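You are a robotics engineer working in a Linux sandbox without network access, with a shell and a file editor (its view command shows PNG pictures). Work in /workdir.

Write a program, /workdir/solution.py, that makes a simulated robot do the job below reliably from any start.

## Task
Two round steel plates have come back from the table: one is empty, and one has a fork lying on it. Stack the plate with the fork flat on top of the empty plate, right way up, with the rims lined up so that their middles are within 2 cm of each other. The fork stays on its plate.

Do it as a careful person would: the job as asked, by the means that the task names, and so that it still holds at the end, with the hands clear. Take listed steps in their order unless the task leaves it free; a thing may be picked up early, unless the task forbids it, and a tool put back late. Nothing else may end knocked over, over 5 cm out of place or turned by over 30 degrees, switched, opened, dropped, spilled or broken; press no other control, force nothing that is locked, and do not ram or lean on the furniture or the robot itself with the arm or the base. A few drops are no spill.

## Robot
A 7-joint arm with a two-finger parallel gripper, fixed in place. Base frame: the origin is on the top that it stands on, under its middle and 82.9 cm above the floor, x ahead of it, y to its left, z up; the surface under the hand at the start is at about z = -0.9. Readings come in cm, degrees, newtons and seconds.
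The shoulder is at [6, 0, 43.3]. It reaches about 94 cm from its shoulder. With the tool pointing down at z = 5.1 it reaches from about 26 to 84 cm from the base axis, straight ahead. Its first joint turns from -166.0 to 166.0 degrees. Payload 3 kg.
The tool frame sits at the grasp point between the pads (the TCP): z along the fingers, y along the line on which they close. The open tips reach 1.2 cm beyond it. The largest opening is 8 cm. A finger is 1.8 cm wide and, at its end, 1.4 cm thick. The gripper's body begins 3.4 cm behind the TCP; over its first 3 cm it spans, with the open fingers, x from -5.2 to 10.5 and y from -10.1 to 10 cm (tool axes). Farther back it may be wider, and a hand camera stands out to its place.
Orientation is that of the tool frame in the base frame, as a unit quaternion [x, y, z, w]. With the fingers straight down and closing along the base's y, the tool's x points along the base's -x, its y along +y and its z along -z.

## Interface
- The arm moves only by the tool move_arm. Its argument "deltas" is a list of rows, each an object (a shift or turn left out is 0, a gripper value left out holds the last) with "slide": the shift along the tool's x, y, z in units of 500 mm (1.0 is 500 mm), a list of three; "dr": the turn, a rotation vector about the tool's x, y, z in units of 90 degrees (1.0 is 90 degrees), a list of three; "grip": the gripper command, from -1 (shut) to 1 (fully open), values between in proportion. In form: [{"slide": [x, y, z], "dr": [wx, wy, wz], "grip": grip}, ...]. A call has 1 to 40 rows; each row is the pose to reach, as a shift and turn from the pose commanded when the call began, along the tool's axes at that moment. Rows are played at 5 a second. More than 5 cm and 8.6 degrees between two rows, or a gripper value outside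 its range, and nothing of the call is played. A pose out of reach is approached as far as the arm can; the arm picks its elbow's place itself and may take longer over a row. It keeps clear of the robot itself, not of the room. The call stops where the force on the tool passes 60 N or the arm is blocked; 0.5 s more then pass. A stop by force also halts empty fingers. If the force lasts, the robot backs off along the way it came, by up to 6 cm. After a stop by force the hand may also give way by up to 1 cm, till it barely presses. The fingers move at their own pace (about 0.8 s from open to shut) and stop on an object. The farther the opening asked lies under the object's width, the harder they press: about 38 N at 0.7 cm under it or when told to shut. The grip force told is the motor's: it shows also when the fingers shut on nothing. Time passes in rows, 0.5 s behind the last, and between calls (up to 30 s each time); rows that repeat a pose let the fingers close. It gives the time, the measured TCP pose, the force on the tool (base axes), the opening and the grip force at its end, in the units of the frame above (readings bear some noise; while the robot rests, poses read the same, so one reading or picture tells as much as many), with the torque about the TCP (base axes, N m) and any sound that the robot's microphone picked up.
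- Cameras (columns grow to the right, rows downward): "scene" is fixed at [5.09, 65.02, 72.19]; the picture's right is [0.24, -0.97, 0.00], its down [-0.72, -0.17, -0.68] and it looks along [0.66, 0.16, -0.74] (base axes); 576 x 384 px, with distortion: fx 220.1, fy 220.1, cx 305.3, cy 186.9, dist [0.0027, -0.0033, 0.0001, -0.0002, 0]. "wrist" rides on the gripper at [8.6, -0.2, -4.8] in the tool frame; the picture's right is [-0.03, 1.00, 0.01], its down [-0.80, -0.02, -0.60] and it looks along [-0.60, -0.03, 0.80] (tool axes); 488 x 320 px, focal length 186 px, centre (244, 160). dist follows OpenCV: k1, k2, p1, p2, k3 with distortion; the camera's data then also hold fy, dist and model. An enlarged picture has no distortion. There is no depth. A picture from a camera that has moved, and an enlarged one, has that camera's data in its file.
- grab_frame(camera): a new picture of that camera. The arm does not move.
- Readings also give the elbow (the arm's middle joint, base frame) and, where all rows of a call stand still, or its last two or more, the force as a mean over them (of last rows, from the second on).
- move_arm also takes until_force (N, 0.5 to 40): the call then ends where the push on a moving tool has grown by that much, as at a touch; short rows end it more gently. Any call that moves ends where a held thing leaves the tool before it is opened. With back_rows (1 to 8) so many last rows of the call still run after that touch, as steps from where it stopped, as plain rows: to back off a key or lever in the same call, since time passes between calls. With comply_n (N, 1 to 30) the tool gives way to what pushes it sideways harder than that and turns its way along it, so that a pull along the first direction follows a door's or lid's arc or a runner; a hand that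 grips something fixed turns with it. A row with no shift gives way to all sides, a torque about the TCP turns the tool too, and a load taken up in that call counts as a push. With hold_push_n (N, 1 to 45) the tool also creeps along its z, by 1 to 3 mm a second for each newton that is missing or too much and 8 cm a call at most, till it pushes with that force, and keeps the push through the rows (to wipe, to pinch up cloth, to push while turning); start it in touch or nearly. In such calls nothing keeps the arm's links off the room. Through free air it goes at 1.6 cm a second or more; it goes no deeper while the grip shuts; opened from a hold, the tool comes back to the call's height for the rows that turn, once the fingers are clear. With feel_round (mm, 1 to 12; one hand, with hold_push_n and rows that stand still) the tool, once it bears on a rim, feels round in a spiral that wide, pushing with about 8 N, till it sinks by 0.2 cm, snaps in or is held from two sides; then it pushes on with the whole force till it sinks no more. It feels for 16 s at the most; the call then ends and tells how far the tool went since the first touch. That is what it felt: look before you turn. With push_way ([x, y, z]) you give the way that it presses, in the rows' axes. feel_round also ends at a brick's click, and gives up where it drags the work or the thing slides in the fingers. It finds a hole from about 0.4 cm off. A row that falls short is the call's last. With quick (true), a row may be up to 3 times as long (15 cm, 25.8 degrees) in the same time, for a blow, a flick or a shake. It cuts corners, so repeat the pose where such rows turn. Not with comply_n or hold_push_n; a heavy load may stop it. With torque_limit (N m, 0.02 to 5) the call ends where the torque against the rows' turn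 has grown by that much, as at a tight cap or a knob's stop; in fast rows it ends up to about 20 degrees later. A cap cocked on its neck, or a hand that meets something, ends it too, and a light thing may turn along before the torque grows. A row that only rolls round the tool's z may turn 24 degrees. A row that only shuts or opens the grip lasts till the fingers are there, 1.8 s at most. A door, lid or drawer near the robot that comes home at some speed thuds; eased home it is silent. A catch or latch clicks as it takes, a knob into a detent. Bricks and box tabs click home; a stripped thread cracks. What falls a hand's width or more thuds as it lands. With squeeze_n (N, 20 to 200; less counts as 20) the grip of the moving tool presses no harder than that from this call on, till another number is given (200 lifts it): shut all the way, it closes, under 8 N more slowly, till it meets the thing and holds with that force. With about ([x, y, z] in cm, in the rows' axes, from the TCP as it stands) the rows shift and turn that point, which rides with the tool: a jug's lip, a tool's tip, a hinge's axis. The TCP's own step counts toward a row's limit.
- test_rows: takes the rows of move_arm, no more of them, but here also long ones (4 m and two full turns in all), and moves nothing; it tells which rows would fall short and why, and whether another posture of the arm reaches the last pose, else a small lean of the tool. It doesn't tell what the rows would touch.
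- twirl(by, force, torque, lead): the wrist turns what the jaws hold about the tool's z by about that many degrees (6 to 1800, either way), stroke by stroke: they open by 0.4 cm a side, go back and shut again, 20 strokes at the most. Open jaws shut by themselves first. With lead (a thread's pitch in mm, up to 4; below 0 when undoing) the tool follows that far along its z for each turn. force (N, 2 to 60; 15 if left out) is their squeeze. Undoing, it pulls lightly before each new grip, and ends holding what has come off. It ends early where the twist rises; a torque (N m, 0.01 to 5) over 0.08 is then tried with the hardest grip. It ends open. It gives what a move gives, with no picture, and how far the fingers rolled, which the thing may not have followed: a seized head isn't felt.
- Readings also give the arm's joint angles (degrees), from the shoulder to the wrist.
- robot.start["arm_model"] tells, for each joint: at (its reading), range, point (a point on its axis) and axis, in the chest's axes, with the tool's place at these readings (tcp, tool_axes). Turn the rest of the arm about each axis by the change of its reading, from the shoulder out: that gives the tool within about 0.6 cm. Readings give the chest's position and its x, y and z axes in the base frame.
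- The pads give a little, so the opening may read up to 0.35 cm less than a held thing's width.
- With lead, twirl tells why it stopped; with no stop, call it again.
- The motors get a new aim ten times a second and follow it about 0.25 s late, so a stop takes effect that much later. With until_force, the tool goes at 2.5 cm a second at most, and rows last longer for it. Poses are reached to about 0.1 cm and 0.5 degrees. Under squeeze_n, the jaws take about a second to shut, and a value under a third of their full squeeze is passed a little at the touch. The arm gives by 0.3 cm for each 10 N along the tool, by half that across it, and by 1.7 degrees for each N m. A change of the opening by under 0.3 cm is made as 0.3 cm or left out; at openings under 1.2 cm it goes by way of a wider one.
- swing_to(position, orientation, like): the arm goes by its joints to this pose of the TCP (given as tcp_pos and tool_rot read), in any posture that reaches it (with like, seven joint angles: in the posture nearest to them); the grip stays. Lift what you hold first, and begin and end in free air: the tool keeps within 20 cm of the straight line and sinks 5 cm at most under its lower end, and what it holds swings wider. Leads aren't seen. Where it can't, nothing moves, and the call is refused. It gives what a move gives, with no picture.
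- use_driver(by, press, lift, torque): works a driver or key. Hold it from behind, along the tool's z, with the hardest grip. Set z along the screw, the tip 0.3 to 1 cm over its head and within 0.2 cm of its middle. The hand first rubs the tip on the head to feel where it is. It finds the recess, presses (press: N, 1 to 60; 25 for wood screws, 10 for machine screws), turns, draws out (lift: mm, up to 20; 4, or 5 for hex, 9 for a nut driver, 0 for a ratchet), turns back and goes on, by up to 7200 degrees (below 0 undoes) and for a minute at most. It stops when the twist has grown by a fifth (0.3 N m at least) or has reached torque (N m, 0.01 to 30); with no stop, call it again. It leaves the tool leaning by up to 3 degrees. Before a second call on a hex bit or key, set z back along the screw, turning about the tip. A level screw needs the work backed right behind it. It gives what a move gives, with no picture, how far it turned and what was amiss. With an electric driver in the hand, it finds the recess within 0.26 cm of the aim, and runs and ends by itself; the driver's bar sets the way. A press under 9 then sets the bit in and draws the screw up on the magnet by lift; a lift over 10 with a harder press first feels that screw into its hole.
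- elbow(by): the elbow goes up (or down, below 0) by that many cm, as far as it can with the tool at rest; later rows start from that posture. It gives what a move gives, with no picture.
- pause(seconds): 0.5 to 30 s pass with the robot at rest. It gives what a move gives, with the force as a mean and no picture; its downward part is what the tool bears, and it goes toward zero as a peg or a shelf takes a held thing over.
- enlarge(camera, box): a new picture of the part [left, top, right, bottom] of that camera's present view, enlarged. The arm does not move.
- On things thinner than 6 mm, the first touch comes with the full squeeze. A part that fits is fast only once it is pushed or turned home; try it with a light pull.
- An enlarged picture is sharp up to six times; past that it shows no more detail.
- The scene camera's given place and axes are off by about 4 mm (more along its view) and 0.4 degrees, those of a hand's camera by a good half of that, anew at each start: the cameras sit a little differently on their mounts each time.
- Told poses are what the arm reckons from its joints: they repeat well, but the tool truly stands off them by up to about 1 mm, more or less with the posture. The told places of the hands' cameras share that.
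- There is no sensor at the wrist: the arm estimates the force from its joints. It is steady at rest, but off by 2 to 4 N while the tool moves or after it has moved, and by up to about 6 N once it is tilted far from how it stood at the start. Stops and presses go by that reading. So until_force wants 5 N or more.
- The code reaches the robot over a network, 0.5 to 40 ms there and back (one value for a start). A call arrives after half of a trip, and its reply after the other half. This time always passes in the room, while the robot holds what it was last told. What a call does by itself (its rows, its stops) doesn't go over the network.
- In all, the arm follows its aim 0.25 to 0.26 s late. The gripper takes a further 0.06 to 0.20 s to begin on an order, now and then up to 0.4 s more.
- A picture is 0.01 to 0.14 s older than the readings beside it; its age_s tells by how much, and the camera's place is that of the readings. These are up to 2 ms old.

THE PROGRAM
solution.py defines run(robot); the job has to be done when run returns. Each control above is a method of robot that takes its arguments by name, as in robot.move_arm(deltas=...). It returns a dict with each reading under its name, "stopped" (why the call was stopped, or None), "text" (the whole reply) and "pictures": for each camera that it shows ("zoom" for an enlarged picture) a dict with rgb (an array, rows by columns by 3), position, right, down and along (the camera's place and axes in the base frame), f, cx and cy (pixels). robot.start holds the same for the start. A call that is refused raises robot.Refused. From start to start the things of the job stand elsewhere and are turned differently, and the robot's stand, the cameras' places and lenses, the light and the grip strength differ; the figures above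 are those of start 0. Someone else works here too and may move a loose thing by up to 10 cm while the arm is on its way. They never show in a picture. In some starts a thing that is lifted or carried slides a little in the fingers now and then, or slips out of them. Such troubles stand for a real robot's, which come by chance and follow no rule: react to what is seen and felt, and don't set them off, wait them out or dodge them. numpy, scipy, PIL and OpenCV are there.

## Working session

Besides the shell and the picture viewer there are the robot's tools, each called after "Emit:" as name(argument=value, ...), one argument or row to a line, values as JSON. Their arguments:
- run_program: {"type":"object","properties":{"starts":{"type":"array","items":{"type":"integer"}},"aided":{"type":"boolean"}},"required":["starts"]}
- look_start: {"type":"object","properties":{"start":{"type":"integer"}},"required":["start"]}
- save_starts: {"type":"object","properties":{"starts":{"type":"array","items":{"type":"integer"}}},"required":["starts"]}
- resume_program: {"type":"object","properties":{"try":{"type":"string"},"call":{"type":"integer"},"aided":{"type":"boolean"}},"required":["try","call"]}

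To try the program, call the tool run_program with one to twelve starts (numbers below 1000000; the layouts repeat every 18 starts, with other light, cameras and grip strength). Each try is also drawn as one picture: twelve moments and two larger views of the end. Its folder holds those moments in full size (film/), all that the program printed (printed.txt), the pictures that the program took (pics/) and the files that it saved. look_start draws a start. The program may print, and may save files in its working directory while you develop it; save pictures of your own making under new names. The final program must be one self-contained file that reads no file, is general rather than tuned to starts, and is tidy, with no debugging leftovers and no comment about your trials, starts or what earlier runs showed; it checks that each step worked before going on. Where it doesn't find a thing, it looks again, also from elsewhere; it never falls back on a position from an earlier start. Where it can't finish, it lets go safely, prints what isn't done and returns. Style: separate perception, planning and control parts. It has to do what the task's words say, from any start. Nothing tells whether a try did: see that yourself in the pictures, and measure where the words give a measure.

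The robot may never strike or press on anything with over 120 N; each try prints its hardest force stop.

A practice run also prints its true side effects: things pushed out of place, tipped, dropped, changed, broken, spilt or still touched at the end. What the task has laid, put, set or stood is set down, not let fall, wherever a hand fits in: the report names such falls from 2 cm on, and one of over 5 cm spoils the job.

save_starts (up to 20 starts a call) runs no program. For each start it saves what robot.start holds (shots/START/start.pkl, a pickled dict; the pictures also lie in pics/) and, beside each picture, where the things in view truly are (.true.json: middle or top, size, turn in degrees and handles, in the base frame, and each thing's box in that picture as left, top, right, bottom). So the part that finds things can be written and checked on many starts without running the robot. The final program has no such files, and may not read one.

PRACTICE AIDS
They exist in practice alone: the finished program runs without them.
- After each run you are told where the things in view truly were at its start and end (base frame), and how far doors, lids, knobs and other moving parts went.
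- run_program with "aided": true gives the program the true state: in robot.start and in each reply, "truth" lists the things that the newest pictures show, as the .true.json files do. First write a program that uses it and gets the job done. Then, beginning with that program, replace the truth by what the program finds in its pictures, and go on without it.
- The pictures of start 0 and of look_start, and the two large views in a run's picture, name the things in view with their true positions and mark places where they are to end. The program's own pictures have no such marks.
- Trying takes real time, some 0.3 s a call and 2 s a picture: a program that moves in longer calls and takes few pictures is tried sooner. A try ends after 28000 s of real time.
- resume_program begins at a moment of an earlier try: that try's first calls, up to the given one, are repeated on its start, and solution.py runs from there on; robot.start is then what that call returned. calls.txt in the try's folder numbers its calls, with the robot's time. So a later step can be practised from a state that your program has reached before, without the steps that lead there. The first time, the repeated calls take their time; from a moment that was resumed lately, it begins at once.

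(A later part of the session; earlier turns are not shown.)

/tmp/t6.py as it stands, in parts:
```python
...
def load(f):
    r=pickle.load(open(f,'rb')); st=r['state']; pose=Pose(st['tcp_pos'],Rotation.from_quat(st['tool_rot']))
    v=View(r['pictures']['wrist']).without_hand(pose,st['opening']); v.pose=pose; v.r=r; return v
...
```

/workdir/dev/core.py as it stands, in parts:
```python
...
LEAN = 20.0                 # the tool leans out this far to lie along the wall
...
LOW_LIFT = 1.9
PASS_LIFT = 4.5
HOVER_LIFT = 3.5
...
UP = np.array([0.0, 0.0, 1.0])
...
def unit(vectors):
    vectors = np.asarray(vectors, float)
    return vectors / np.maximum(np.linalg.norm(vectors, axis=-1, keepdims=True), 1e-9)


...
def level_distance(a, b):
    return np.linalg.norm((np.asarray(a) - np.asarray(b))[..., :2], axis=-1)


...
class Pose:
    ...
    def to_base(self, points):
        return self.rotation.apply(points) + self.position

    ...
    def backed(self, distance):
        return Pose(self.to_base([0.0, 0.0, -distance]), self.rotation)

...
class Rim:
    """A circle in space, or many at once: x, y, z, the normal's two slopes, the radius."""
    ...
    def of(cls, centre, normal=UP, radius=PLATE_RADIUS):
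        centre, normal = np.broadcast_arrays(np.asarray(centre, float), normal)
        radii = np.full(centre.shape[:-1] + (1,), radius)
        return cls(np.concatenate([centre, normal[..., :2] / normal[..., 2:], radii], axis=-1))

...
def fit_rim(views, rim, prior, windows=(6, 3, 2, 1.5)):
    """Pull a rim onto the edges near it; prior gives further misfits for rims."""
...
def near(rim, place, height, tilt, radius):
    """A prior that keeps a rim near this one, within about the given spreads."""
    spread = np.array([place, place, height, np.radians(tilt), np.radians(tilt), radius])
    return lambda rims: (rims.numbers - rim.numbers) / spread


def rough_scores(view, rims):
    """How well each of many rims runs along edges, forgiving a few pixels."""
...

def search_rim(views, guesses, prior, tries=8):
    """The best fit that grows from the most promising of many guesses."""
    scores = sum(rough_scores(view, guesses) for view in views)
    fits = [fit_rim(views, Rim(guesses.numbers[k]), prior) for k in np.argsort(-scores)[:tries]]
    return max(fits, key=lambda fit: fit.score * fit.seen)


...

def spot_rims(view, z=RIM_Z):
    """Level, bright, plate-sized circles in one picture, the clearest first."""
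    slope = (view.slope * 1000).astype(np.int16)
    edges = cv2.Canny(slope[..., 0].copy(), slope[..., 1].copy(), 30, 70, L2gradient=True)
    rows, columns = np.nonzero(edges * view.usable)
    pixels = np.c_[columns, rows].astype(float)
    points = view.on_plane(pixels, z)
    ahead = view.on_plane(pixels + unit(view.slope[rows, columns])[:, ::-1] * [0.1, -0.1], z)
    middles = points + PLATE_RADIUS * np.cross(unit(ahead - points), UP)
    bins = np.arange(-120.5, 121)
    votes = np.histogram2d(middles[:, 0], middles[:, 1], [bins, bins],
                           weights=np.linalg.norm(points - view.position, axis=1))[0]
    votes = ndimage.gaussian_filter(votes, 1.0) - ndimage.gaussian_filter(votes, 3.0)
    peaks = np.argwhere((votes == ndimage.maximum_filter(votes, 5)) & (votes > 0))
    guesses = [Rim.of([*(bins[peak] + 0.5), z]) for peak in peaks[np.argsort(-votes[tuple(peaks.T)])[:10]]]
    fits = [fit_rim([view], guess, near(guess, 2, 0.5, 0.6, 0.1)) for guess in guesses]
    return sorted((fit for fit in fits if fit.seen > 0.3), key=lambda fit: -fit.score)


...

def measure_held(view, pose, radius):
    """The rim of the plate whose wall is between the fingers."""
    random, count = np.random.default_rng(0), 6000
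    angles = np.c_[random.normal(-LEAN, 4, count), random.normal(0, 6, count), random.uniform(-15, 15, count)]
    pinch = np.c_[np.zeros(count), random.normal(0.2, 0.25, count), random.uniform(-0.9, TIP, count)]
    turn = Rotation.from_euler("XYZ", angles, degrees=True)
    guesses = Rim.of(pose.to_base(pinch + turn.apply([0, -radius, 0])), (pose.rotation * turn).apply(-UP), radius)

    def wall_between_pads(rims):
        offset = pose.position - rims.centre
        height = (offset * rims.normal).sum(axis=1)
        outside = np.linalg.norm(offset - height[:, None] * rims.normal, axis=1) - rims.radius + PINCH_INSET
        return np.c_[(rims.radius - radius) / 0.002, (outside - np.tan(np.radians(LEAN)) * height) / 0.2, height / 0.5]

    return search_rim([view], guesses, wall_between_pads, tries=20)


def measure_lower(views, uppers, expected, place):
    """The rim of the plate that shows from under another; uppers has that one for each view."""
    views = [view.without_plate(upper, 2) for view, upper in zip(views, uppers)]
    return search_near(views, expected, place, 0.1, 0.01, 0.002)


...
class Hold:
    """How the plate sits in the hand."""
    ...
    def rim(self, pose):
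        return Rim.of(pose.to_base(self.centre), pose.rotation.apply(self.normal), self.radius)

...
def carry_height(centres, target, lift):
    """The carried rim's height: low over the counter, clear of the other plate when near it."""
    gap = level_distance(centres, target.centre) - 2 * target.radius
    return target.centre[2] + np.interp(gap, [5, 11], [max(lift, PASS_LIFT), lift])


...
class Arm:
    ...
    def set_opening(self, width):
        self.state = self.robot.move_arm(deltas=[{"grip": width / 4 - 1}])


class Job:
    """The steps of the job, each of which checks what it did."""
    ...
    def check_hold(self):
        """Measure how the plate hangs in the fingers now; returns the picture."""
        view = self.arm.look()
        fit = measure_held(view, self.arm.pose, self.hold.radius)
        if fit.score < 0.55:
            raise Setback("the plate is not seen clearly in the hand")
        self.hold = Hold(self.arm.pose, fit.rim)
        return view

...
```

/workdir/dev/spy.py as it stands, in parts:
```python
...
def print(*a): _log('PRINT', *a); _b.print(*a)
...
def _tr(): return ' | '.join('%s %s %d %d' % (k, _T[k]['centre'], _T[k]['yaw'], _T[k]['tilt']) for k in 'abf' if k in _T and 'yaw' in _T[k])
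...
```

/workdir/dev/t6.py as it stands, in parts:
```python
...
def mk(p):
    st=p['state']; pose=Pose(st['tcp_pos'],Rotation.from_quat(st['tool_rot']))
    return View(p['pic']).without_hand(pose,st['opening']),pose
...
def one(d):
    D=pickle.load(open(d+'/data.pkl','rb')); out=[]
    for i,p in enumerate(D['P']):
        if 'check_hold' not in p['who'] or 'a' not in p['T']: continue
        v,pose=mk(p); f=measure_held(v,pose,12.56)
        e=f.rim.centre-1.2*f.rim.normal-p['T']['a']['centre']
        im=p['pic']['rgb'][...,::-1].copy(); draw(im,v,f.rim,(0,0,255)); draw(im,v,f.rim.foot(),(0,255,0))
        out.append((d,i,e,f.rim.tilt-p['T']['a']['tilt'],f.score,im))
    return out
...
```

View /workdir/m0.png

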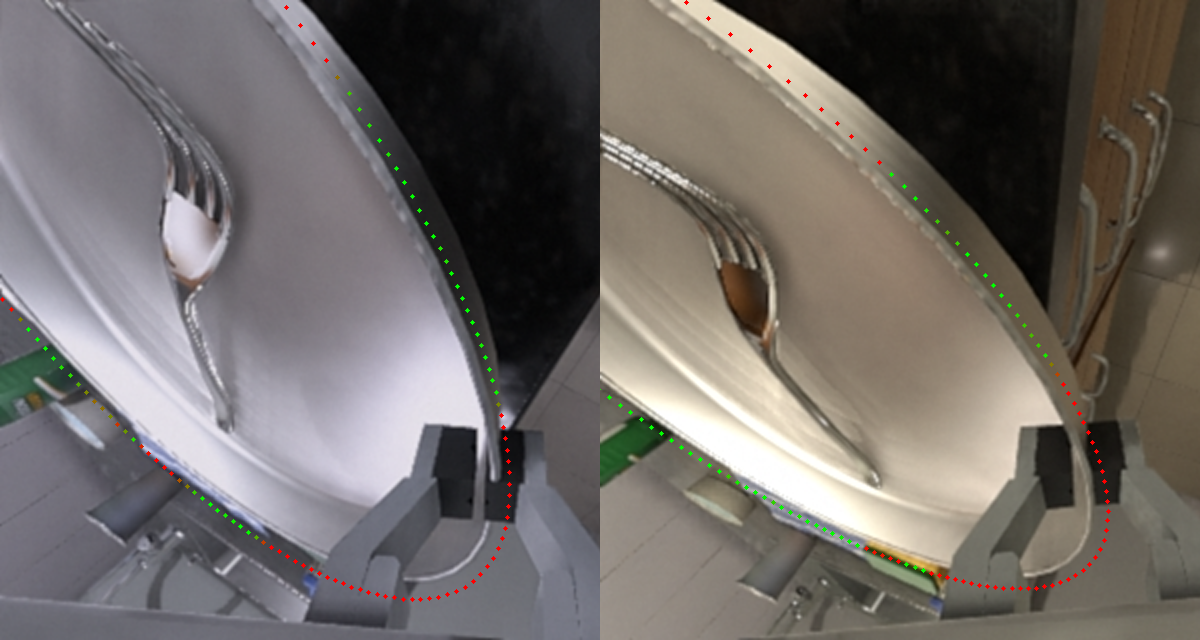

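```bash
cd /workdir && python3 - <<'E'
s=open('dev/core.py').read()
a=s.index("def measure_held(");b=s.index("def measure_lower(")
s=s[:a]+'''def measure_held(view, pose, expected):
    """The rim of the plate in the fingers, which may have turned or slid from where it is expected."""
    count = 6000
    scatter = np.random.default_rng(0).normal(size=(count, 6)) * np.linspace(0, 1.3, count)[:, None]
    turns = Rotation.from_rotvec(scatter[:, :3] * [5, 5, 9], degrees=True)
    pinch = pose.to_base(scatter[:, 3:] * [0, 0.2, 0.4])
    guesses = Rim.of(pinch + turns.apply(expected.centre - pose.position), turns.apply(expected.normal), expected.radius)

    def pinch_on(rims):
        offset = pose.position - rims.centre
        height = (offset * rims.normal).sum(axis=-1)
        across = np.linalg.norm(offset - height[..., None] * rims.normal, axis=-1) - np.tan(np.radians(LEAN)) * height
        return np.stack([rims.radius, across, height], axis=-1)

    def between_pads(rims):
        return (pinch_on(rims) - pinch_on(expected)) / [0.002, 0.12, 0.25]

    fits = [fit_rim([view], expected, between_pads, windows=(2, 1.5))]
    for most in (count // 4, count):
        fits += likely_fits([view], Rim(guesses.numbers[:most]), between_pads)
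    return max(fits, key=lambda fit: fit.score - 0.01 * np.sum(between_pads(fit.rim) ** 2))


'''+s[b:]
a=s.index("def search_rim(");b=s.index("def spot_rims(")
s=s[:a]+'''def likely_fits(views, guesses, prior):
    """The fits that grow from the most promising of many guesses."""
    scores = sum(rough_scores(view, guesses) for view in views)
    return [fit_rim(views, Rim(guesses.numbers[k]), prior) for k in np.argsort(-scores)[:10]]


def search_near(views, rim, place, height, tilt, radius):
    """The best rim within about the given spreads of this one."""
    spread = np.array([place, place, height, np.radians(tilt), np.radians(tilt), radius])
    scatter = np.random.default_rng(0).normal(size=(2000, 6)) * np.linspace(0, 1.3, 2000)[:, None] ** 0.5
    fits = likely_fits(views, Rim(rim.numbers + scatter * spread), near(rim, place, height, tilt, radius))
    return max(fits, key=lambda fit: fit.score * fit.seen)


'''+s[b:]
s=s.replace("measure_held(view, self.arm.pose, self.hold.radius)","measure_held(view, self.arm.pose, self.hold.rim(self.arm.pose))")
open('dev/core.py','w').write(s)
t=open('dev/t6.py').read()
t=t.replace("""        if 'check_hold' not in p['who'] or 'a' not in p['T']: continue
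        v,pose=mk(p); f=measure_held(v,pose,12.56)
""","""        if 'a' not in p['T']: continue
        if 'look_again' in p['who']:
            v,pose=mk(p); vs=[mk(q)[0] for q in D['P'][i-1:i+1]]
            r=search_near(vs,Rim.of(np.array(p['T']['a']['centre'])+[0,0,1.2],UP,12.56),.3,.3,.7+p['T']['a']['tilt'],.1).rim; hold=Hold(pose.backed(-3.4),r)
        if 'check_hold' not in p['who']: continue
        v,pose=mk(p); f=measure_held(v,pose,hold.rim(pose)); hold=Hold(pose,f.rim)
""").replace("Pool(8)","Pool(2)")
open('dev/t6.py','w').write(t)
E
OMP_NUM_THREADS=1 python3 dev/t6.py
```

```text
0 of 46 scores [0.68 0.7  0.86 0.93]
```

```bash
cd /workdir && python3 - <<'E'
t=open('dev/t6.py').read()
t=t.replace("f=measure_held(v,pose,hold.rim(pose)); hold=Hold(pose,f.rim)","""f=measure_held(v,pose,hold.rim(pose)); hold=Hold(pose,f.rim)
        if len(sys.argv)>1:
            g=np.random.default_rng(i+len(d)+int(d[-1])*50+int(sys.argv[1])*1000); R=Rotation.from_rotvec(g.uniform(-1,1,3)*[8,8,12],degrees=True)
            f=measure_held(v,pose,Rim.of(pose.to_base([0,0,g.uniform(-.6,.1)])+R.apply(f.rim.centre-pose.position),R.apply(f.rim.normal),f.rim.radius))""")
open('dev/t6.py','w').write(t)
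E
OMP_NUM_THREADS=1 python3 dev/t6.py 1;OMP_NUM_THREADS=1 python3 dev/t6.py 2
```

```text
runs/007_start7 12 [-1.3  -1.41 -0.15] 1.3 0.65
1 of 46 scores [0.65 0.69 0.86 0.93]
0 of 46 scores [0.67 0.69 0.85 0.93]
```

```bash
cd /workdir && python3 - <<'E'
s=open('dev/core.py').read()
s=s.replace("np.interp(gap, [5, 11], [max(lift, PASS_LIFT), lift])","np.interp(gap, [3, 8], [max(lift, PASS_LIFT), lift])")
s=s.replace("PASS_LIFT = 4.5","PASS_LIFT = 4.3")
open('dev/core.py','w').write(s)
E
cat > dev/drop.py <<'E'

_bring = Job.bring
_DROPS = {}
def _dropping(self, stations, step=2.0):
    if 'D' not in _DROPS:
        _DROPS['D'] = np.random.default_rng(int(self.robot.start['pictures']['scene']['rgb'].sum())).uniform(*_RANGE)
    d = [level_distance(c, self.target.centre) for c, _ in stations]
    if not _DROPS.get('done') and len(stations) > 1 and min(d) < _DROPS['D']:
        _DROPS['done'] = True
        k = [x < _DROPS['D'] for x in d].index(True)
        last = stations[k]
        if k: u = (d[k - 1] - _DROPS['D']) / (d[k - 1] - d[k]); last = (stations[k - 1][0] * (1 - u) + stations[k][0] * u, stations[k][1])
        _bring(self, stations[:k] + [last], step)
        self.arm.set_opening(1.3); self.arm.set_opening(0)
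        print('DROP %.1f' % _DROPS['D'], _tr(), self.arm.state['opening'])
        return _bring(self, stations[k:] if self.arm.grips_wall else [last], step)
    return _bring(self, stations, step)
Job.bring = _dropping
E
(cat dev/core.py dev/spy.py dev/drop.py; echo "_RANGE=(1,24)") > solution.py
```

```text
(no output)
```

Emit:
run_program(
  starts=[10,11,12,13,15,16,17],
  aided=true,
)

```text
start 10: the program ran to its end; ended at 96 s after 74 calls; force stops 0; side effects: fork was pushed out of place; picture: runs/008_start10/film.png
truly, at the start (base frame, cm): steel plate middle [33.1, 35.0, 1.1], turned -132.0 degrees; steel plate middle [75.2, 49.9, 1.1], turned -44.0 degrees; fork middle [33.1, 35.0, 1.4], turned -132.0 degrees; steel tumbler middle [32.4, 10.6, 4.5], turned -113.0 degrees; tea strainer middle [43.0, 22.0, 2.3], turned -132.0 degrees
truly, at the end (base frame, cm): steel plate middle [76.0, 49.9, 2.8], turned -119.0 degrees; steel plate middle [76.0, 49.9, 1.1], turned -45.0 degrees; fork middle [72.5, 51.1, 3.0], turned -121.0 degrees; small steel bowl middle [58.0, 33.0, 1.9], turned -130.0 degrees; blender speed dial middle [88.1, 35.3, 8.4], turned to 0.0 degrees (shut 0.0, open 120.0); rice cooker heat dial middle [68.3, 15.4, 5.1], turned to 210.0 degrees (shut 210.0, open 0.0); blender jug middle [93.3, 27.3, 25.2], turned -132.0 degrees; tea pan middle [49.9, 11.8, 4.8], turned -132.0 degrees; tea strainer middle [43.0, 22.0, 2.3], turned -132.0 degrees; kitchen spray bottle middle [97.6, 51.9, 11.1], turned -171.0 degrees; rice cooker lid middle [76.5, 8.1, 17.6], turned -132.0 degrees; kitchen spray bottle trigger middle [100.6, 52.3, 17.9], turned to -0.0 degrees (shut 0.0, open 20.0); blender middle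 [95.0, 29.1, 7.4], turned -132.0 degrees; rice cooker middle [76.5, 8.1, 7.5], turned -132.0 degrees
truly, parts that move: rice cooker heat dial turns from 210 (shut) to 0 (open) degrees: 210 at the start, 210 to 210 on the way, 210 at the end; blender speed dial turns from 0 (shut) to 120 (open) degrees: 0 at the start, 0 to 0 on the way, 0 at the end; kitchen spray bottle trigger turns from 0 (shut) to 20 (open) degrees: -0 at the start, -0 to -0 on the way, -0 at the end
DROP 22.9 a [50.2, 53.8, 1.1] -129 0 | b [75.9, 49.8, 1.1] -45 0 | f [47.1, 55.4, 1.4] -133 0 0.0
Setback: the plate slipped out of the fingers.
The plates are stacked: middles 0.1 cm apart, tilt 0.3 degrees.
TRUE [0.  0.  1.7] tilt 0 fork [-3.5  1.2  0.2]

start 11: the program ran to its end; ended at 96 s after 74 calls; force stops 0; side effects: none; picture: runs/008_start11/film.png
truly, at the start (base frame, cm): steel plate middle [32.4, 31.2, 1.2], turned -136.0 degrees; steel plate middle [72.0, 40.2, 1.2], turned 55.0 degrees; fork middle [32.4, 31.2, 1.4], turned -136.0 degrees; tea strainer middle [41.4, 17.7, 2.1], turned -136.0 degrees; small steel bowl middle [56.7, 27.2, 1.9], turned -152.0 degrees; steel tumbler middle [32.7, 5.5, 4.5], turned -153.0 degrees; tea pan middle [49.3, 5.9, 4.8], turned -130.0 degrees; rice cooker heat dial middle [66.3, 9.4, 5.1], turned to 210.0 degrees (shut 210.0, open 0.0)
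truly, at the end (base frame, cm): steel plate middle [72.0, 40.3, 2.9], turned -136.0 degrees; steel plate middle [71.8, 40.4, 1.2], turned 54.0 degrees; fork middle [70.3, 40.7, 3.0], turned -134.0 degrees; small steel bowl middle [56.7, 27.2, 1.9], turned -152.0 degrees; blender speed dial middle [87.3, 27.9, 8.4], turned to 0.0 degrees (shut 0.0, open 120.0); top left drawer unit drawer middle [55.2, 36.3, -13.0], slid to 0.0 (shut 0.0, open 47.5); tea strainer middle [41.4, 17.7, 2.1], turned -136.0 degrees; rice cooker heat dial middle [66.3, 9.4, 5.1], turned to 210.0 degrees (shut 210.0, open 0.0); tea pan middle [49.3, 5.9, 4.8], turned -130.0 degrees; sponge middle [69.1, 72.0, 1.5]; blender jug middle [92.0, 19.6, 25.2], turned -136.0 degrees; blender lid middle [93.8, 21.3, 36.1], turned -136.0 degrees
truly, parts that move: rice cooker heat dial turns from 210 (shut) to 0 (open) degrees: 210 at the start, 210 to 210 on the way, 210 at the end; blender speed dial turns from 0 (shut) to 120 (open) degrees: 0 at the start, 0 to 0 on the way, 0 at the end; top left drawer unit drawer slides from 0 (shut) to 475 (open) mm: 0 at the start, 0 to 0 on the way, 0 at the end; second left drawer unit drawer slides from 0 (shut) to 475 (open) mm: 0 at the start, 0 to 0 on the way, 0 at the end; blender drive turns from 0 (shut) to 180 (open) degrees: -0 at the start, -0 to -0 on the way, -0 at the end
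DROP 20.8 a [47.3, 49.0, 1.2] -138 0 | b [72.0, 40.2, 1.2] 55 0 | f [45.6, 49.5, 1.4] -137 0 0.0
Setback: the plate slipped out of the fingers.
The plates are stacked: middles 0.2 cm apart, tilt 2.5 degrees.
TRUE [ 0.2 -0.1  1.7] tilt 3 fork [-1.7  0.4  0.1]

start 12: the program ran to its end; ended at 215 s after 215 calls; force stops 0; side effects: none; picture: runs/008_start12/film.png
truly, at the start (base frame, cm): steel plate middle [32.9, 23.9, 0.6], turned -138.0 degrees; steel plate middle [75.5, 32.8, 0.6], turned -55.0 degrees; small steel bowl middle [60.0, 20.6, 1.4], turned -93.0 degrees; tea strainer middle [41.3, 9.9, 1.9], turned -138.0 degrees; tea pan middle [49.5, 0.4, 4.3], turned -142.0 degrees; fork middle [32.9, 23.9, 0.8], turned -138.0 degrees; rice cooker heat dial middle [65.8, 0.5, 4.6], turned to 210.0 degrees (shut 210.0, open 0.0); top left drawer unit drawer middle [55.9, 27.9, -13.6], slid to 0.0 (shut 0.0, open 47.5); rice cooker lid middle [73.1, -7.7, 17.1], turned -138.0 degrees; steel tumbler middle [29.5, -3.9, 3.9], turned -138.0 degrees; blender speed dial middle [87.6, 18.1, 7.8], turned to 0.0 degrees (shut 0.0, open 120.0); rice cooker middle [73.1, -7.7, 7.0], turned -138.0 degrees; rice tin lid middle [46.6, -17.6, 8.9], turned 165.0 degrees; blender jug middle [91.9, 9.5, 24.6], turned -138.0 degrees
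truly, at the end (base frame, cm): steel plate middle [57.9, 41.5, 2.0], turned -135.0 degrees; steel plate middle [75.5, 32.8, 0.6], turned -55.0 degrees; fork middle [57.5, 40.9, 2.2], turned -137.0 degrees; small steel bowl middle [60.0, 20.6, 1.4], turned -93.0 degrees
truly, parts that move: rice cooker heat dial turns from 210 (shut) to 0 (open) degrees: 210 at the start, 210 to 210 on the way, 210 at the end; top left drawer unit drawer slides from 0 (shut) to 475 (open) mm: 0 at the start, 0 to 0 on the way, 0 at the end; blender speed dial turns from 0 (shut) to 120 (open) degrees: 0 at the start, 0 to 0 on the way, 0 at the end; kitchen spray bottle trigger turns from 0 (shut) to 20 (open) degrees: -0 at the start, -0 to -0 on the way, -0 at the end; blender drive turns from 0 (shut) to 180 (open) degrees: -0 at the start, -0 to -0 on the way, -0 at the end; second left drawer unit drawer slides from 0 (shut) to 475 (open) mm: 0 at the start, 0 to 0 on the way, 0 at the end
DROP 19.9 a [57.9, 41.5, 2.0] -135 8 | b [75.5, 32.8, 0.6] -55 0 | f [57.5, 40.9, 2.2] -137 8 0.0
Setback: the plate slipped out of the fingers.
Setback: a plate with a fork and an empty plate are not both seen clearly.
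Setback: a plate with a fork and an empty plate are not both seen clearly.
Setback: a plate with a fork and an empty plate are not both seen clearly.
Setback: a plate with a fork and an empty plate are not both seen clearly.
Setback: a plate with a fork and an empty plate are not both seen clearly.
Setback: a plate with a fork and an empty plate are not both seen clearly.
Not done: the plate with the fork is not stacked flat on the empty plate.
TRUE [-17.6   8.7   1.4] tilt 8 fork [-0.4 -0.6  0.2]

start 13: the program ran to its end; ended at 235 s after 177 calls; force stops 0; side effects: none; picture: runs/008_start13/film.png
truly, at the start (base frame, cm): steel plate middle [32.9, 25.7, 0.6], turned -136.0 degrees; steel plate middle [72.3, 34.3, 0.6], turned 142.0 degrees; rice tin lid middle [53.6, -17.4, 8.9], turned -119.0 degrees; tea pan middle [49.5, 2.1, 4.3], turned -140.0 degrees; rice cooker lid middle [74.0, -4.5, 17.1], turned -136.0 degrees; rice cooker heat dial middle [66.5, 3.5, 4.6], turned to 210.0 degrees (shut 210.0, open 0.0); rice tin middle [53.6, -17.4, 4.4], turned -119.0 degrees; lump of jaggery middle [42.9, -16.7, 1.0], turned -162.0 degrees; rice cooker middle [74.1, -4.5, 7.0], turned -136.0 degrees; tea strainer middle [41.7, 12.1, 1.6], turned -136.0 degrees; steel tumbler middle [31.2, 1.0, 4.0], turned -156.0 degrees; lump of jaggery middle [39.3, -15.4, 1.1], turned -150.0 degrees; jaggery bowl middle [40.5, -17.9, 1.1], turned -176.0 degrees; lump of jaggery middle [41.7, -20.3, 1.0], turned -164.0 degrees; lump of jaggery middle [38.0, -19.0, 1.3], turned -163.0 degrees; steel tumbler middle [25.3, -9.8, 4.0], turned -136.0 degrees
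truly, at the end (base frame, cm): steel plate middle [53.0, 46.0, 1.8], turned -139.0 degrees; steel plate middle [72.3, 34.3, 0.6], turned 142.0 degrees; fork middle [52.3, 46.4, 1.9], turned -140.0 degrees; small steel bowl middle [55.3, 22.4, 1.4], turned -151.0 degrees; sponge middle [67.8, 66.8, 1.0]
truly, parts that move: rice cooker heat dial turns from 210 (shut) to 0 (open) degrees: 210 at the start, 210 to 210 on the way, 210 at the end; blender speed dial turns from 0 (shut) to 120 (open) degrees: 0 at the start, 0 to 0 on the way, 0 at the end; kitchen spray bottle trigger turns from 0 (shut) to 20 (open) degrees: -0 at the start, -0 to -0 on the way, -0 at the end; blender drive turns from 0 (shut) to 180 (open) degrees: -0 at the start, -0 to -0 on the way, -0 at the end; top left drawer unit drawer slides from 0 (shut) to 475 (open) mm: 0 at the start, 0 to 0 on the way, 0 at the end; second left drawer unit drawer slides from 0 (shut) to 475 (open) mm: 0 at the start, 0 to 0 on the way, 0 at the end
Setback: the plate slipped out of the fingers.
DROP 22.7 a [53.0, 46.0, 1.8] -139 7 | b [72.3, 34.3, 0.6] 142 0 | f [52.4, 46.3, 2.0] -140 7 0.0
Setback: the plate slipped out of the fingers.
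Setback: the plate with the fork is no longer where it was.
Setback: the fingers met something before they were astride the wall.
Setback: the fingers met something before they were astride the wall.
Setback: the fingers met something before they were astride the wall.
Setback: the fingers met something before they were astride the wall.
Not done: the plate with the fork is not stacked flat on the empty plate.
TRUE [-19.3  11.7   1.2] tilt 7 fork [-0.7  0.4  0.1]

start 15: the program ran to its end; ended at 96 s after 72 calls; force stops 0; side effects: none; picture: runs/008_start15/film.png
truly, at the start (base frame, cm): steel plate middle [28.4, 29.7, 1.0], turned -128.0 degrees; steel plate middle [65.8, 42.9, 1.0], turned -27.0 degrees; fork middle [28.4, 29.7, 1.3], turned -128.0 degrees; small steel bowl middle [48.7, 32.4, 1.8], turned -142.0 degrees; tea strainer middle [39.2, 17.4, 2.3], turned -128.0 degrees; steel tumbler middle [32.4, 3.0, 4.4], turned -123.0 degrees; tea pan middle [50.8, 11.2, 4.7], turned -134.0 degrees
truly, at the end (base frame, cm): steel plate middle [65.9, 43.0, 2.7], turned -132.0 degrees; steel plate middle [65.9, 42.9, 1.0], turned -27.0 degrees; fork middle [65.4, 42.6, 2.9], turned -137.0 degrees; small steel bowl middle [48.7, 32.4, 1.8], turned -142.0 degrees; blender speed dial middle [83.3, 33.6, 8.3], turned to 0.0 degrees (shut 0.0, open 120.0); sponge middle [59.1, 77.2, 1.4]; tea strainer middle [39.2, 17.4, 2.3], turned -128.0 degrees; blender jug middle [89.1, 25.9, 25.0], turned -128.0 degrees
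truly, parts that move: blender speed dial turns from 0 (shut) to 120 (open) degrees: 0 at the start, 0 to 0 on the way, 0 at the end; rice cooker heat dial turns from 210 (shut) to 0 (open) degrees: 210 at the start, 210 to 210 on the way, 210 at the end; blender drive turns from 0 (shut) to 180 (open) degrees: -0 at the start, -0 to -0 on the way, -0 at the end; top left drawer unit drawer slides from 0 (shut) to 475 (open) mm: 0 at the start, 0 to 0 on the way, 0 at the end; second left drawer unit drawer slides from 0 (shut) to 475 (open) mm: 0 at the start, 0 to 0 on the way, 0 at the end
DROP 22.5 a [45.2, 51.1, 2.3] -131 7 | b [65.9, 42.9, 1.0] -27 0 | f [44.8, 50.7, 2.5] -135 7 0.0
Setback: the plate slipped out of the fingers.
The plates are stacked: middles 0.0 cm apart, tilt 0.2 degrees.
TRUE [0.  0.1 1.7] tilt 0 fork [-0.5 -0.4  0.2]

start 16: the program ran to its end; ended at 99 s after 74 calls; force stops 0; side effects: fork was pushed out of place; picture: runs/008_start16/film.png
truly, at the start (base frame, cm): steel plate middle [29.9, 34.7, 0.3], turned -131.0 degrees; steel plate middle [67.6, 49.1, 0.3], turned -69.0 degrees; fork middle [29.9, 34.7, 0.5], turned -131.0 degrees; tea strainer middle [40.0, 21.7, 1.5], turned -131.0 degrees; small steel bowl middle [55.6, 33.5, 1.0], turned -170.0 degrees; tea pan middle [48.7, 12.1, 3.9], turned -131.0 degrees; steel tumbler middle [32.2, 7.0, 3.6], turned -125.0 degrees; rice tin lid middle [49.4, -3.5, 8.5], turned -139.0 degrees; steel tumbler middle [27.0, -3.1, 3.6], turned -142.0 degrees; top left drawer unit drawer middle [52.3, 41.5, -13.9], slid to 0.0 (shut 0.0, open 47.5); rice tin middle [49.4, -3.5, 4.0], turned -139.0 degrees
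truly, at the end (base frame, cm): steel plate middle [67.0, 49.4, 1.9], turned 168.0 degrees; steel plate middle [67.0, 49.4, 0.3], turned -69.0 degrees; small steel bowl middle [55.6, 33.5, 1.0], turned -170.0 degrees; fork middle [69.3, 54.5, 2.2], turned 154.0 degrees; blender speed dial middle [84.9, 35.4, 7.5], turned to 0.0 degrees (shut 0.0, open 120.0); top left drawer unit drawer middle [52.3, 41.5, -13.9], slid to 0.0 (shut 0.0, open 47.5); tea pan middle [48.7, 12.1, 3.9], turned -131.0 degrees; tea strainer middle [40.0, 21.7, 1.5], turned -131.0 degrees; rice cooker heat dial middle [65.3, 15.4, 4.2], turned to 210.0 degrees (shut 210.0, open 0.0); sponge middle [67.0, 77.2, 0.6]; blender jug middle [90.2, 27.4, 24.3], turned -131.0 degrees
truly, parts that move: top left drawer unit drawer slides from 0 (shut) to 475 (open) mm: 0 at the start, 0 to 0 on the way, 0 at the end; blender speed dial turns from 0 (shut) to 120 (open) degrees: 0 at the start, 0 to 0 on the way, 0 at the end; rice cooker heat dial turns from 210 (shut) to 0 (open) degrees: 210 at the start, 210 to 210 on the way, 210 at the end; kitchen spray bottle trigger turns from 0 (shut) to 20 (open) degrees: -0 at the start, -0 to -0 on the way, -0 at the end; second left drawer unit drawer slides from 0 (shut) to 475 (open) mm: 0 at the start, 0 to 0 on the way, 0 at the end; top sink unit drawer slides from 0 (shut) to 475 (open) mm: 0 at the start, 0 to 0 on the way, 0 at the end
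DROP 12.1 a [50.8, 69.7, 0.3] -133 0 | b [67.6, 49.1, 0.3] -69 0 | f [47.5, 74.4, 0.5] -145 0 0.0
Setback: the plate slipped out of the fingers.
The plates are stacked: middles 0.0 cm apart, tilt 0.3 degrees.
TRUE [0.  0.  1.6] tilt 0 fork [2.3 5.1 0.3]

start 17: the program ran to its end; ended at 145 s after 109 calls; force stops 0; side effects: fork was pushed out of place; picture: runs/008_start17/film.png
truly, at the start (base frame, cm): steel plate middle [32.1, 26.2, 0.4], turned -137.0 degrees; steel plate middle [72.4, 31.6, 0.4], turned 145.0 degrees; fork middle [32.1, 26.2, 0.6], turned -137.0 degrees; small steel bowl middle [55.1, 21.8, 1.1], turned -107.0 degrees; tea strainer middle [42.8, 11.7, 1.4], turned -134.0 degrees; tea pan middle [49.3, 0.5, 4.0], turned -132.0 degrees; steel tumbler middle [33.3, -0.6, 3.7], turned -167.0 degrees; rice cooker heat dial middle [65.4, 3.4, 4.3], turned to 210.0 degrees (shut 210.0, open 0.0); top left drawer unit drawer middle [55.1, 30.7, -13.8], slid to 0.0 (shut 0.0, open 47.5)
truly, at the end (base frame, cm): steel plate middle [71.9, 31.0, 2.1], turned -154.0 degrees; steel plate middle [71.9, 31.0, 0.4], turned 145.0 degrees; fork middle [72.3, 27.5, 2.3], turned -148.0 degrees; small steel bowl middle [55.1, 21.8, 1.1], turned -107.0 degrees; blender speed dial middle [86.9, 21.4, 7.6], turned to 0.0 degrees (shut 0.0, open 120.0); sponge middle [68.6, 64.5, 0.7]; top left drawer unit drawer middle [55.1, 30.7, -13.8], slid to 0.0 (shut 0.0, open 47.5); tea strainer middle [42.8, 11.7, 1.4], turned -134.0 degrees; rice cooker heat dial middle [65.4, 3.4, 4.3], turned to 210.0 degrees (shut 210.0, open 0.0); tea pan middle [49.3, 0.5, 4.0], turned -132.0 degrees; blender jug middle [92.7, 12.9,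 24.4], turned -142.0 degrees; kitchen spray bottle middle [99.4, 34.3, 10.4], turned 171.0 degrees
truly, parts that move: rice cooker heat dial turns from 210 (shut) to 0 (open) degrees: 210 at the start, 210 to 210 on the way, 210 at the end; top left drawer unit drawer slides from 0 (shut) to 475 (open) mm: 0 at the start, 0 to 0 on the way, 0 at the end; blender speed dial turns from 0 (shut) to 120 (open) degrees: 0 at the start, 0 to 0 on the way, 0 at the end; kitchen spray bottle trigger turns from 0 (shut) to 20 (open) degrees: -0 at the start, -0 to -0 on the way, -0 at the end; blender drive turns from 0 (shut) to 180 (open) degrees: -0 at the start, -0 to -0 on the way, -0 at the end; second left drawer unit drawer slides from 0 (shut) to 475 (open) mm: 0 at the start, 0 to 0 on the way, 0 at the end; top sink unit drawer slides from 0 (shut) to 475 (open) mm: 0 at the start, 0 to 0 on the way, 0 at the end
DROP 9.7 a [68.6, 39.6, 2.9] -137 0 | b [72.4, 31.6, 0.4] 145 0 | f [68.4, 39.6, 3.1] -137 0 0.0
Setback: the plate slipped out of the fingers.
Setback: the stack does not look right.
The plates are stacked: middles 0.0 cm apart, tilt 0.4 degrees.
TRUE [0.  0.  1.7] tilt 0 fork [ 0.4 -3.5  0.2]
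```

```bash
cd /workdir && grep -A200 'DROP' runs/008_start12/log.txt | grep 'measure_plates\|^pic' | head -9 | cut -c1-200; echo; grep -A400 'DROP' runs/008_start13/log.txt | grep '##\|Setback\|stopped' | head -20 | cut -c1-200; echo; grep -v '^pic' runs/008_start11/log.txt | tail -26 | cut -c1-150; python3 - <<'E'
import pickle,cv2,numpy as np
ims=[]
for s,ks in((12,(15,18)),(13,(-9,-2))):
    P=pickle.load(open(f'/workdir/runs/008_start{s}/data.pkl','rb'))['P']
    ims.append(np.hstack([P[k]['pic']['rgb'][...,::-1] for k in ks]))
cv2.imwrite('/workdir/m0.png',np.vstack(ims))
E
```

```text
pic 13 wrist ['run', 'survey', 'look_over']
pic 14 wrist ['run', 'survey', 'look_over']
pic 15 wrist ['run', 'survey', 'look_over']
## measure_plates 1.5s ['erra [ 0.19 -0.08 -0.03] tilt 8.5/8 r 12.54 fork 0.92', 'errb [ 0.09 -0.15  0.02] tilt 0.9/0 r 12.52 fork 0.04']
pic 16 wrist ['run', 'survey', 'look_over']
pic 17 wrist ['run', 'survey', 'look_over']
pic 18 wrist ['run', 'survey', 'look_over']
## measure_plates 1.2s []
pic 19 scene ['run', 'survey', 'locate']

PRINT Setback: the plate slipped out of the fingers.
## measure_plates 1.8s ['errb [ 0.21  0.19 -0.02] tilt 0.1/0 r 12.53 fork 0.08', 'erra [ 0.13  0.15 -0.13] tilt 6.8/7 r 12.58 fork 0.88']
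## measure_plates 1.7s ['errb [ 0.22  0.26 -0.04] tilt 0.1/0 r 12.53 fork 0.49', 'erra [-0.05 -0.08 -1.57] tilt 6.4/7 r 12.46 fork 0.89']
## plan_sides 0.0s [179.42 267.4  174.42 267.4 ]
PRINT Setback: the plate with the fork is no longer where it was.
## measure_plates 2.1s ['errb [0.21 0.2  0.01] tilt 0.2/0 r 12.53 fork 0.04', 'erra [ 0.13  0.15 -0.14] tilt 6.8/7 r 12.58 fork 0.89']
## measure_plates 0.9s ['erra [ 0.29  0.21 -2.08] tilt 7.4/7 r 11.41 fork 0.88', 'errb [ 0.22  0.27 -0.03] tilt 0.1/0 r 12.54 fork 0.46']
## plan_sides 0.0s [144.45 147.4  139.45 147.4 ]
## look_again 0.1s erra [ 0.39  0.16 -1.96] tilt 7.1/7 r 11.41
## look_again 0.2s erra [ 0.54  0.13 -2.25] tilt 7.9/7 r 11.49
move n16 t137.1 [43.72, 53.14, 1.3] F [0.3, 0.1, 0.2] op 2.16 J [-90 -70 146  92  19  30   4] stopped in row 8: the force on the tool changed by as much as was aske 
move n11 t138.3 [43.69, 53.13, 1.29] F [0.4, -0.5, 1.6] op 2.16 J [-90 -70 146  92  19  30   4] stopped in row 3: the force on the tool changed by as much as was aske 
PRINT Setback: the fingers met something before they were astride the wall.
## measure_plates 2.0s ['errb [ 0.27  0.18 -0.14] tilt 0.1/0 r 12.57 fork 0.03', 'erra [ 0.16 -0.29 -2.25] tilt 8.5/7 r 11.64 fork 0.86']
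## measure_plates 1.2s ['erra [ 0.23  0.15 -1.98] tilt 7.6/7 r 11.36 fork 0.85', 'errb [0.14 0.27 0.05] tilt 0.1/0 r 12.51 fork 0.48']
## plan_sides 0.0s [164.46 257.37 169.46 257.37]
## look_again 0.1s erra [ 0.09  0.11 -1.94] tilt 7.4/7 r 11.39
## look_again 0.2s erra [ 0.19  0.13 -2.02] tilt 7.2/7 r 11.46
move n14 t167.9 [41.54, 49.33, 1.5] F [-1.6, -0.1, 3.1] op 2.21 J [-92 -62 151 108  10  14 -10] stopped in row 6: the force on the tool changed by as much as was aske 
move n11 t169.0 [41.54, 49.33, 1.5] F [-1.7, 0.9, 2.6] op 2.21 J [-92 -62 151 108  10  14 -10] stopped in row 3: the force on the tool changed by as much as was aske 

         a [47.5, 50.4, 5.8] -135 1 | b [72.0, 40.2, 1.2] 55 0 | f [45.8, 50.8, 6.0] -134 1
## measure_held 0.3s erra [-0.1   0.4   0.42] tilt 0.0/1 r 12.59 q 0.76 depth 0.24
move n16 t82.7 [61.82, 47.19, 7.11] F [-0.2, -0.4, -0.2] op 0.48 J [ 36  64  12  74 -48  48  21]  
         a [72.1, 40.1, 5.7] -137 1 | b [72.0, 40.2, 1.2] 55 0 | f [70.3, 40.6, 5.9] -135 1
## measure_held 0.3s erra [-0.26  0.28  0.5 ] tilt 0.4/1 r 12.59 q 0.91 depth 0.32
## measure_lower 0.1s errb [-0.35  0.3   0.58] tilt 0.0/0 r 12.58 q 0.93 seen 0.25
move n4 t84.5 [61.49, 47.2, 6.17] F [-2.9, -1.6, 1.9] op 0.48 J [ 36  65  11  74 -49  47  22]  
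         a [71.8, 40.2, 4.8] -136 0 | b [72.0, 40.2, 1.2] 55 0 | f [70.1, 40.6, 5.0] -135 0
## measure_held 0.3s erra [-0.28  0.26  0.53] tilt 0.4/0 r 12.59 q 0.98 depth 0.39
## measure_lower 0.1s errb [-0.34  0.29  0.57] tilt 0.0/0 r 12.58 q 0.95 seen 0.23
move n14 t88.4 [61.61, 47.13, 4.58] F [-3.2, 0.1, -0.6] op 0.48 J [ 36  67  10  73 -49  46  22]  
         a [72.0, 40.2, 3.2] -136 0 | b [72.0, 40.2, 1.2] 55 0 | f [70.3, 40.7, 3.4] -134 0
move n7 t90.1 [61.52, 47.16, 3.69] F [-0.7, -0.8, -0.4] op 0.46 J [ 37  68  10  72 -50  45  23] stopped in row 6: the force on the tool changed by as 
         a [71.9, 40.3, 2.9] -136 3 | b [71.7, 40.4, 1.2] 54 0 | f [70.2, 40.7, 3.0] -134 3
move n1 t91.1 [61.61, 47.17, 3.71] F [-2.3, -2.1, 1.9] op 1.67 J [ 37  68  10  72 -50  45  22]  
         a [72.0, 40.3, 2.9] -136 3 | b [71.8, 40.4, 1.2] 54 0 | f [70.3, 40.7, 3.0] -134 3
move n7 t93.0 [60.25, 48.08, 7.34] F [-0.2, -1.7, 3.2] op 1.67 J [ 37  62  11  77 -49  47  23]  
         a [72.0, 40.3, 2.9] -136 3 | b [71.8, 40.4, 1.2] 54 0 | f [70.3, 40.7, 3.0] -134 3
move n6 t94.8 [58.6, 45.51, 19.29] F [-0.5, -0.9, 1.7] op 1.67 J [ 34  43  13  93 -46  49  21]  
         a [72.0, 40.3, 2.9] -136 3 | b [71.8, 40.4, 1.2] 54 0 | f [70.3, 40.7, 3.0] -134 3
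move n4 t96.2 [56.32, 42.19, 25.35] F [-1.6, 0.1, 3.4] op 1.67 J [ 31  31  15 104 -44  49  19]  
         a [72.0, 40.3, 2.9] -136 3 | b [71.8, 40.4, 1.2] 54 0 | f [70.3, 40.7, 3.0] -134 3
## measure_lower 0.4s errb [-0.27  0.34  0.48] tilt 0.0/0 r 12.58 q 0.88 seen 0.31
PRINT The plates are stacked: middles 0.2 cm apart, tilt 2.5 degrees.
## report 0.0s erra [-0.26  0.36  0.44] tilt 2.5/3 r 12.56 fork 0.82
PRINT TRUE [ 0.2 -0.1  1.7] tilt 3 fork [-1.7  0.4  0.1]
```

View /workdir/m0.png

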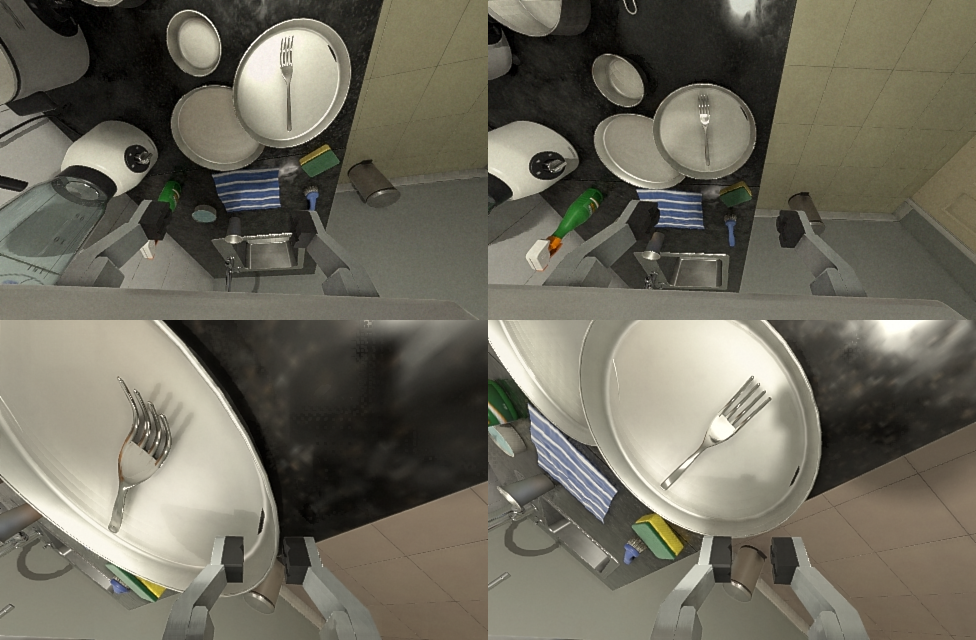

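```bash
cd /workdir && grep '^move\|Setback' runs/008_start13/log.txt | sed -e 's/ F .* J / /' | cut -c1-75 | sed -n '28,110p' | awk 'NR%3==0' ; grep -v '^pic' runs/008_start17/log.txt | grep -B14 'does not look' | cut -c1-130
cat > /tmp/t8.py <<'E'
import sys; sys.path.insert(0,'/workdir/dev')
from t6 import *
for s in (12,13,15):
    P=pickle.load(open(f'runs/008_start{s}/data.pkl','rb'))['P']
    L=[p for p in P if 'look_over' in p['who'] and p['T']['a']['tilt']>3][:12]
    for k in range(0,len(L),3):
        vs=[mk(p)[0] for p in L[k:k+3]]; T=L[k+2]['T']; a=np.array(T['a']['centre']); b=np.array(T['b']['centre'])
        n=UP+unit((a-b)*[1,1,0])*np.tan(np.radians(T['a']['tilt']))
        f=search_near(vs,Rim.of(a+1.2*n,n,12.56),.25,.15,.6,.02)
        g=search_near(vs,Rim.of(a-.8*n,n,11.45),.25,.15,.6,.02)
        h=search_near(vs,Rim.of(b+1.2*UP,UP,12.56),.25,.15,.6,.02)
        print(s,k,'true %.2f z%.2f floor %.2f lower %.2f'%(f.score,f.rim.centre[2]-a[2]-1.2,g.score,h.score))
E
python3 /tmp/t8.py
```

```text
move n14 t69.4 [25.62, 41.39, 1.41] [-69 -55 148 128  35  20   9]  
move n13 t75.7 [40.17, 54.12, 5.59] [-83 -66 141  93  26  43  10]  
move n1 t79.3 [44.65, 54.8, 5.66] [-89 -69 141  85  27  46   8]  
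move n1 t81.3 [44.69, 54.83, 5.65] [-89 -70 140  84  26  47   9]  
move n1 t86.7 [43.75, 55.87, 30.03] [-80 -47 128  89  17  65   7]  
move n4 t92.2 [60.26, 33.62, 33.27] [-102  -32  127  104   30   59  -15]  
move n4 t98.5 [41.95, 42.38, 33.06] [-76 -16 124 122  17  51  -6]  
PRINT Setback: the plate with the fork is no longer where it was.
move n1 t113.1 [39.56, 46.66, 30.0] [-70 -21 127 125  -4  38 -28]  
move n4 t118.6 [60.18, 33.67, 33.25] [-102  -32  127  104   30   59  -14]  
move n4 t125.3 [41.98, 42.33, 33.01] [-78 -15 126 123  15  50  -5]  
move n5 t134.8 [43.2, 53.32, 2.55] [-88 -68 145  94  20  31   3]  
PRINT Setback: the fingers met something before they were astride the wall.
move n1 t143.9 [42.18, 53.9, 30.0] [-74 -39 128 104   8  50   2]  
move n4 t149.2 [60.17, 33.65, 33.27] [-104  -31  130  104   28   58  -13]  
move n4 t155.4 [42.23, 42.52, 33.06] [-81 -14 129 122  14  51  -5]  
move n5 t165.9 [41.11, 49.42, 2.4] [-91 -60 151 109  10  14 -10]  
PRINT Setback: the fingers met something before they were astride the wall.
move n1 t174.5 [39.89, 49.61, 30.02] [-68 -27 126 121  -2  37 -11]  
move n4 t180.2 [60.2, 33.65, 33.24] [-104  -30  130  104   28   58  -13]  
move n4 t186.4 [42.08, 42.46, 33.07] [-82 -14 130 122  14  50  -4]  
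move n5 t197.6 [40.84, 48.44, 2.41] [-91 -59 151 112   8  10 -14]  
PRINT Setback: the fingers met something before they were astride the wall.
move n1 t206.1 [39.67, 48.57, 29.99] [-68 -24 126 124  -4  34 -15]  
move n4 t211.4 [60.2, 33.82, 33.36] [-104  -31  130  104   27   58  -12]  
move n4 t217.4 [42.14, 42.51, 33.02] [-81 -14 129 122  14  51  -5]  
move n5 t227.8 [40.72, 47.31, 2.34] [-92 -58 152 115   7   6 -18]  
## measure_lower 0.1s errb [-0.03  0.04 -0.09] tilt 0.0/0 r 12.62 q 0.96 seen 0.24
move n14 t88.7 [70.64, 20.97, 3.28] F [1.3, 0.8, 1.0] op 0.38 J [ -20   71   38   91  -36   26 -152] stopped in row 14: the force 
         a [72.2, 32.9, 2.8] -152 1 | b [72.4, 31.9, 0.4] 145 0 | f [72.3, 29.5, 3.1] -145 1
move n9 t89.9 [70.63, 20.93, 3.28] F [0.5, 0.5, 1.2] op 0.38 J [ -20   71   38   91  -36   26 -152] stopped in row 3: the force on
         a [72.2, 32.8, 2.8] -152 1 | b [72.4, 31.8, 0.4] 145 0 | f [72.3, 29.5, 3.1] -145 1
move n1 t90.8 [70.73, 20.97, 3.5] F [-0.1, 2.0, 4.1] op 1.6 J [ -20   71   38   91  -35   27 -153]  
         a [72.3, 33.0, 2.3] -153 5 | b [72.4, 31.3, 0.4] 145 0 | f [72.4, 29.6, 2.2] -147 5
move n7 t92.7 [70.46, 19.55, 6.93] F [-0.5, 0.9, -1.9] op 1.68 J [ -24   66   40   96  -35   28 -153]  
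         a [72.3, 32.8, 2.1] -154 8 | b [72.4, 31.3, 0.4] 145 0 | f [72.4, 29.5, 1.9] -147 8
move n6 t94.4 [73.41, 19.09, 19.0] F [0.2, 1.2, -1.0] op 1.68 J [ -29   57   48   95  -30   39 -154]  
         a [72.3, 32.8, 2.1] -154 8 | b [72.4, 31.3, 0.4] 145 0 | f [72.4, 29.5, 1.9] -147 8
move n4 t95.8 [77.29, 18.4, 25.03] F [-1.1, -0.5, -0.9] op 1.68 J [ -27   57   51   85  -27   49 -157]  
         a [72.3, 32.8, 2.1] -154 8 | b [72.4, 31.3, 0.4] 145 0 | f [72.4, 29.5, 1.9] -147 8
## measure_lower 0.4s errb [ 0.01 -0.04 -0.06] tilt 0.0/0 r 12.62 q 0.61 seen 0.56
PRINT Setback: the stack does not look right.
12 0 true 0.82 z-0.04 floor 0.90 lower 0.72
12 3 true 0.79 z0.03 floor 0.91 lower 0.68
12 6 true 0.85 z-0.07 floor 0.92 lower 0.73
12 9 true 0.78 z0.04 floor 0.90 lower 0.67
13 0 true 0.85 z-0.03 floor 0.79 lower 0.83
13 3 true 0.78 z-0.03 floor 0.91 lower 0.80
13 6 true 0.86 z-0.03 floor 0.79 lower 0.83
13 9 true 0.77 z-0.03 floor 0.91 lower 0.80
15 0 true 0.91 z-0.02 floor 0.89 lower 0.81
15 3 true 0.74 z-0.00 floor 0.93 lower 0.77
```

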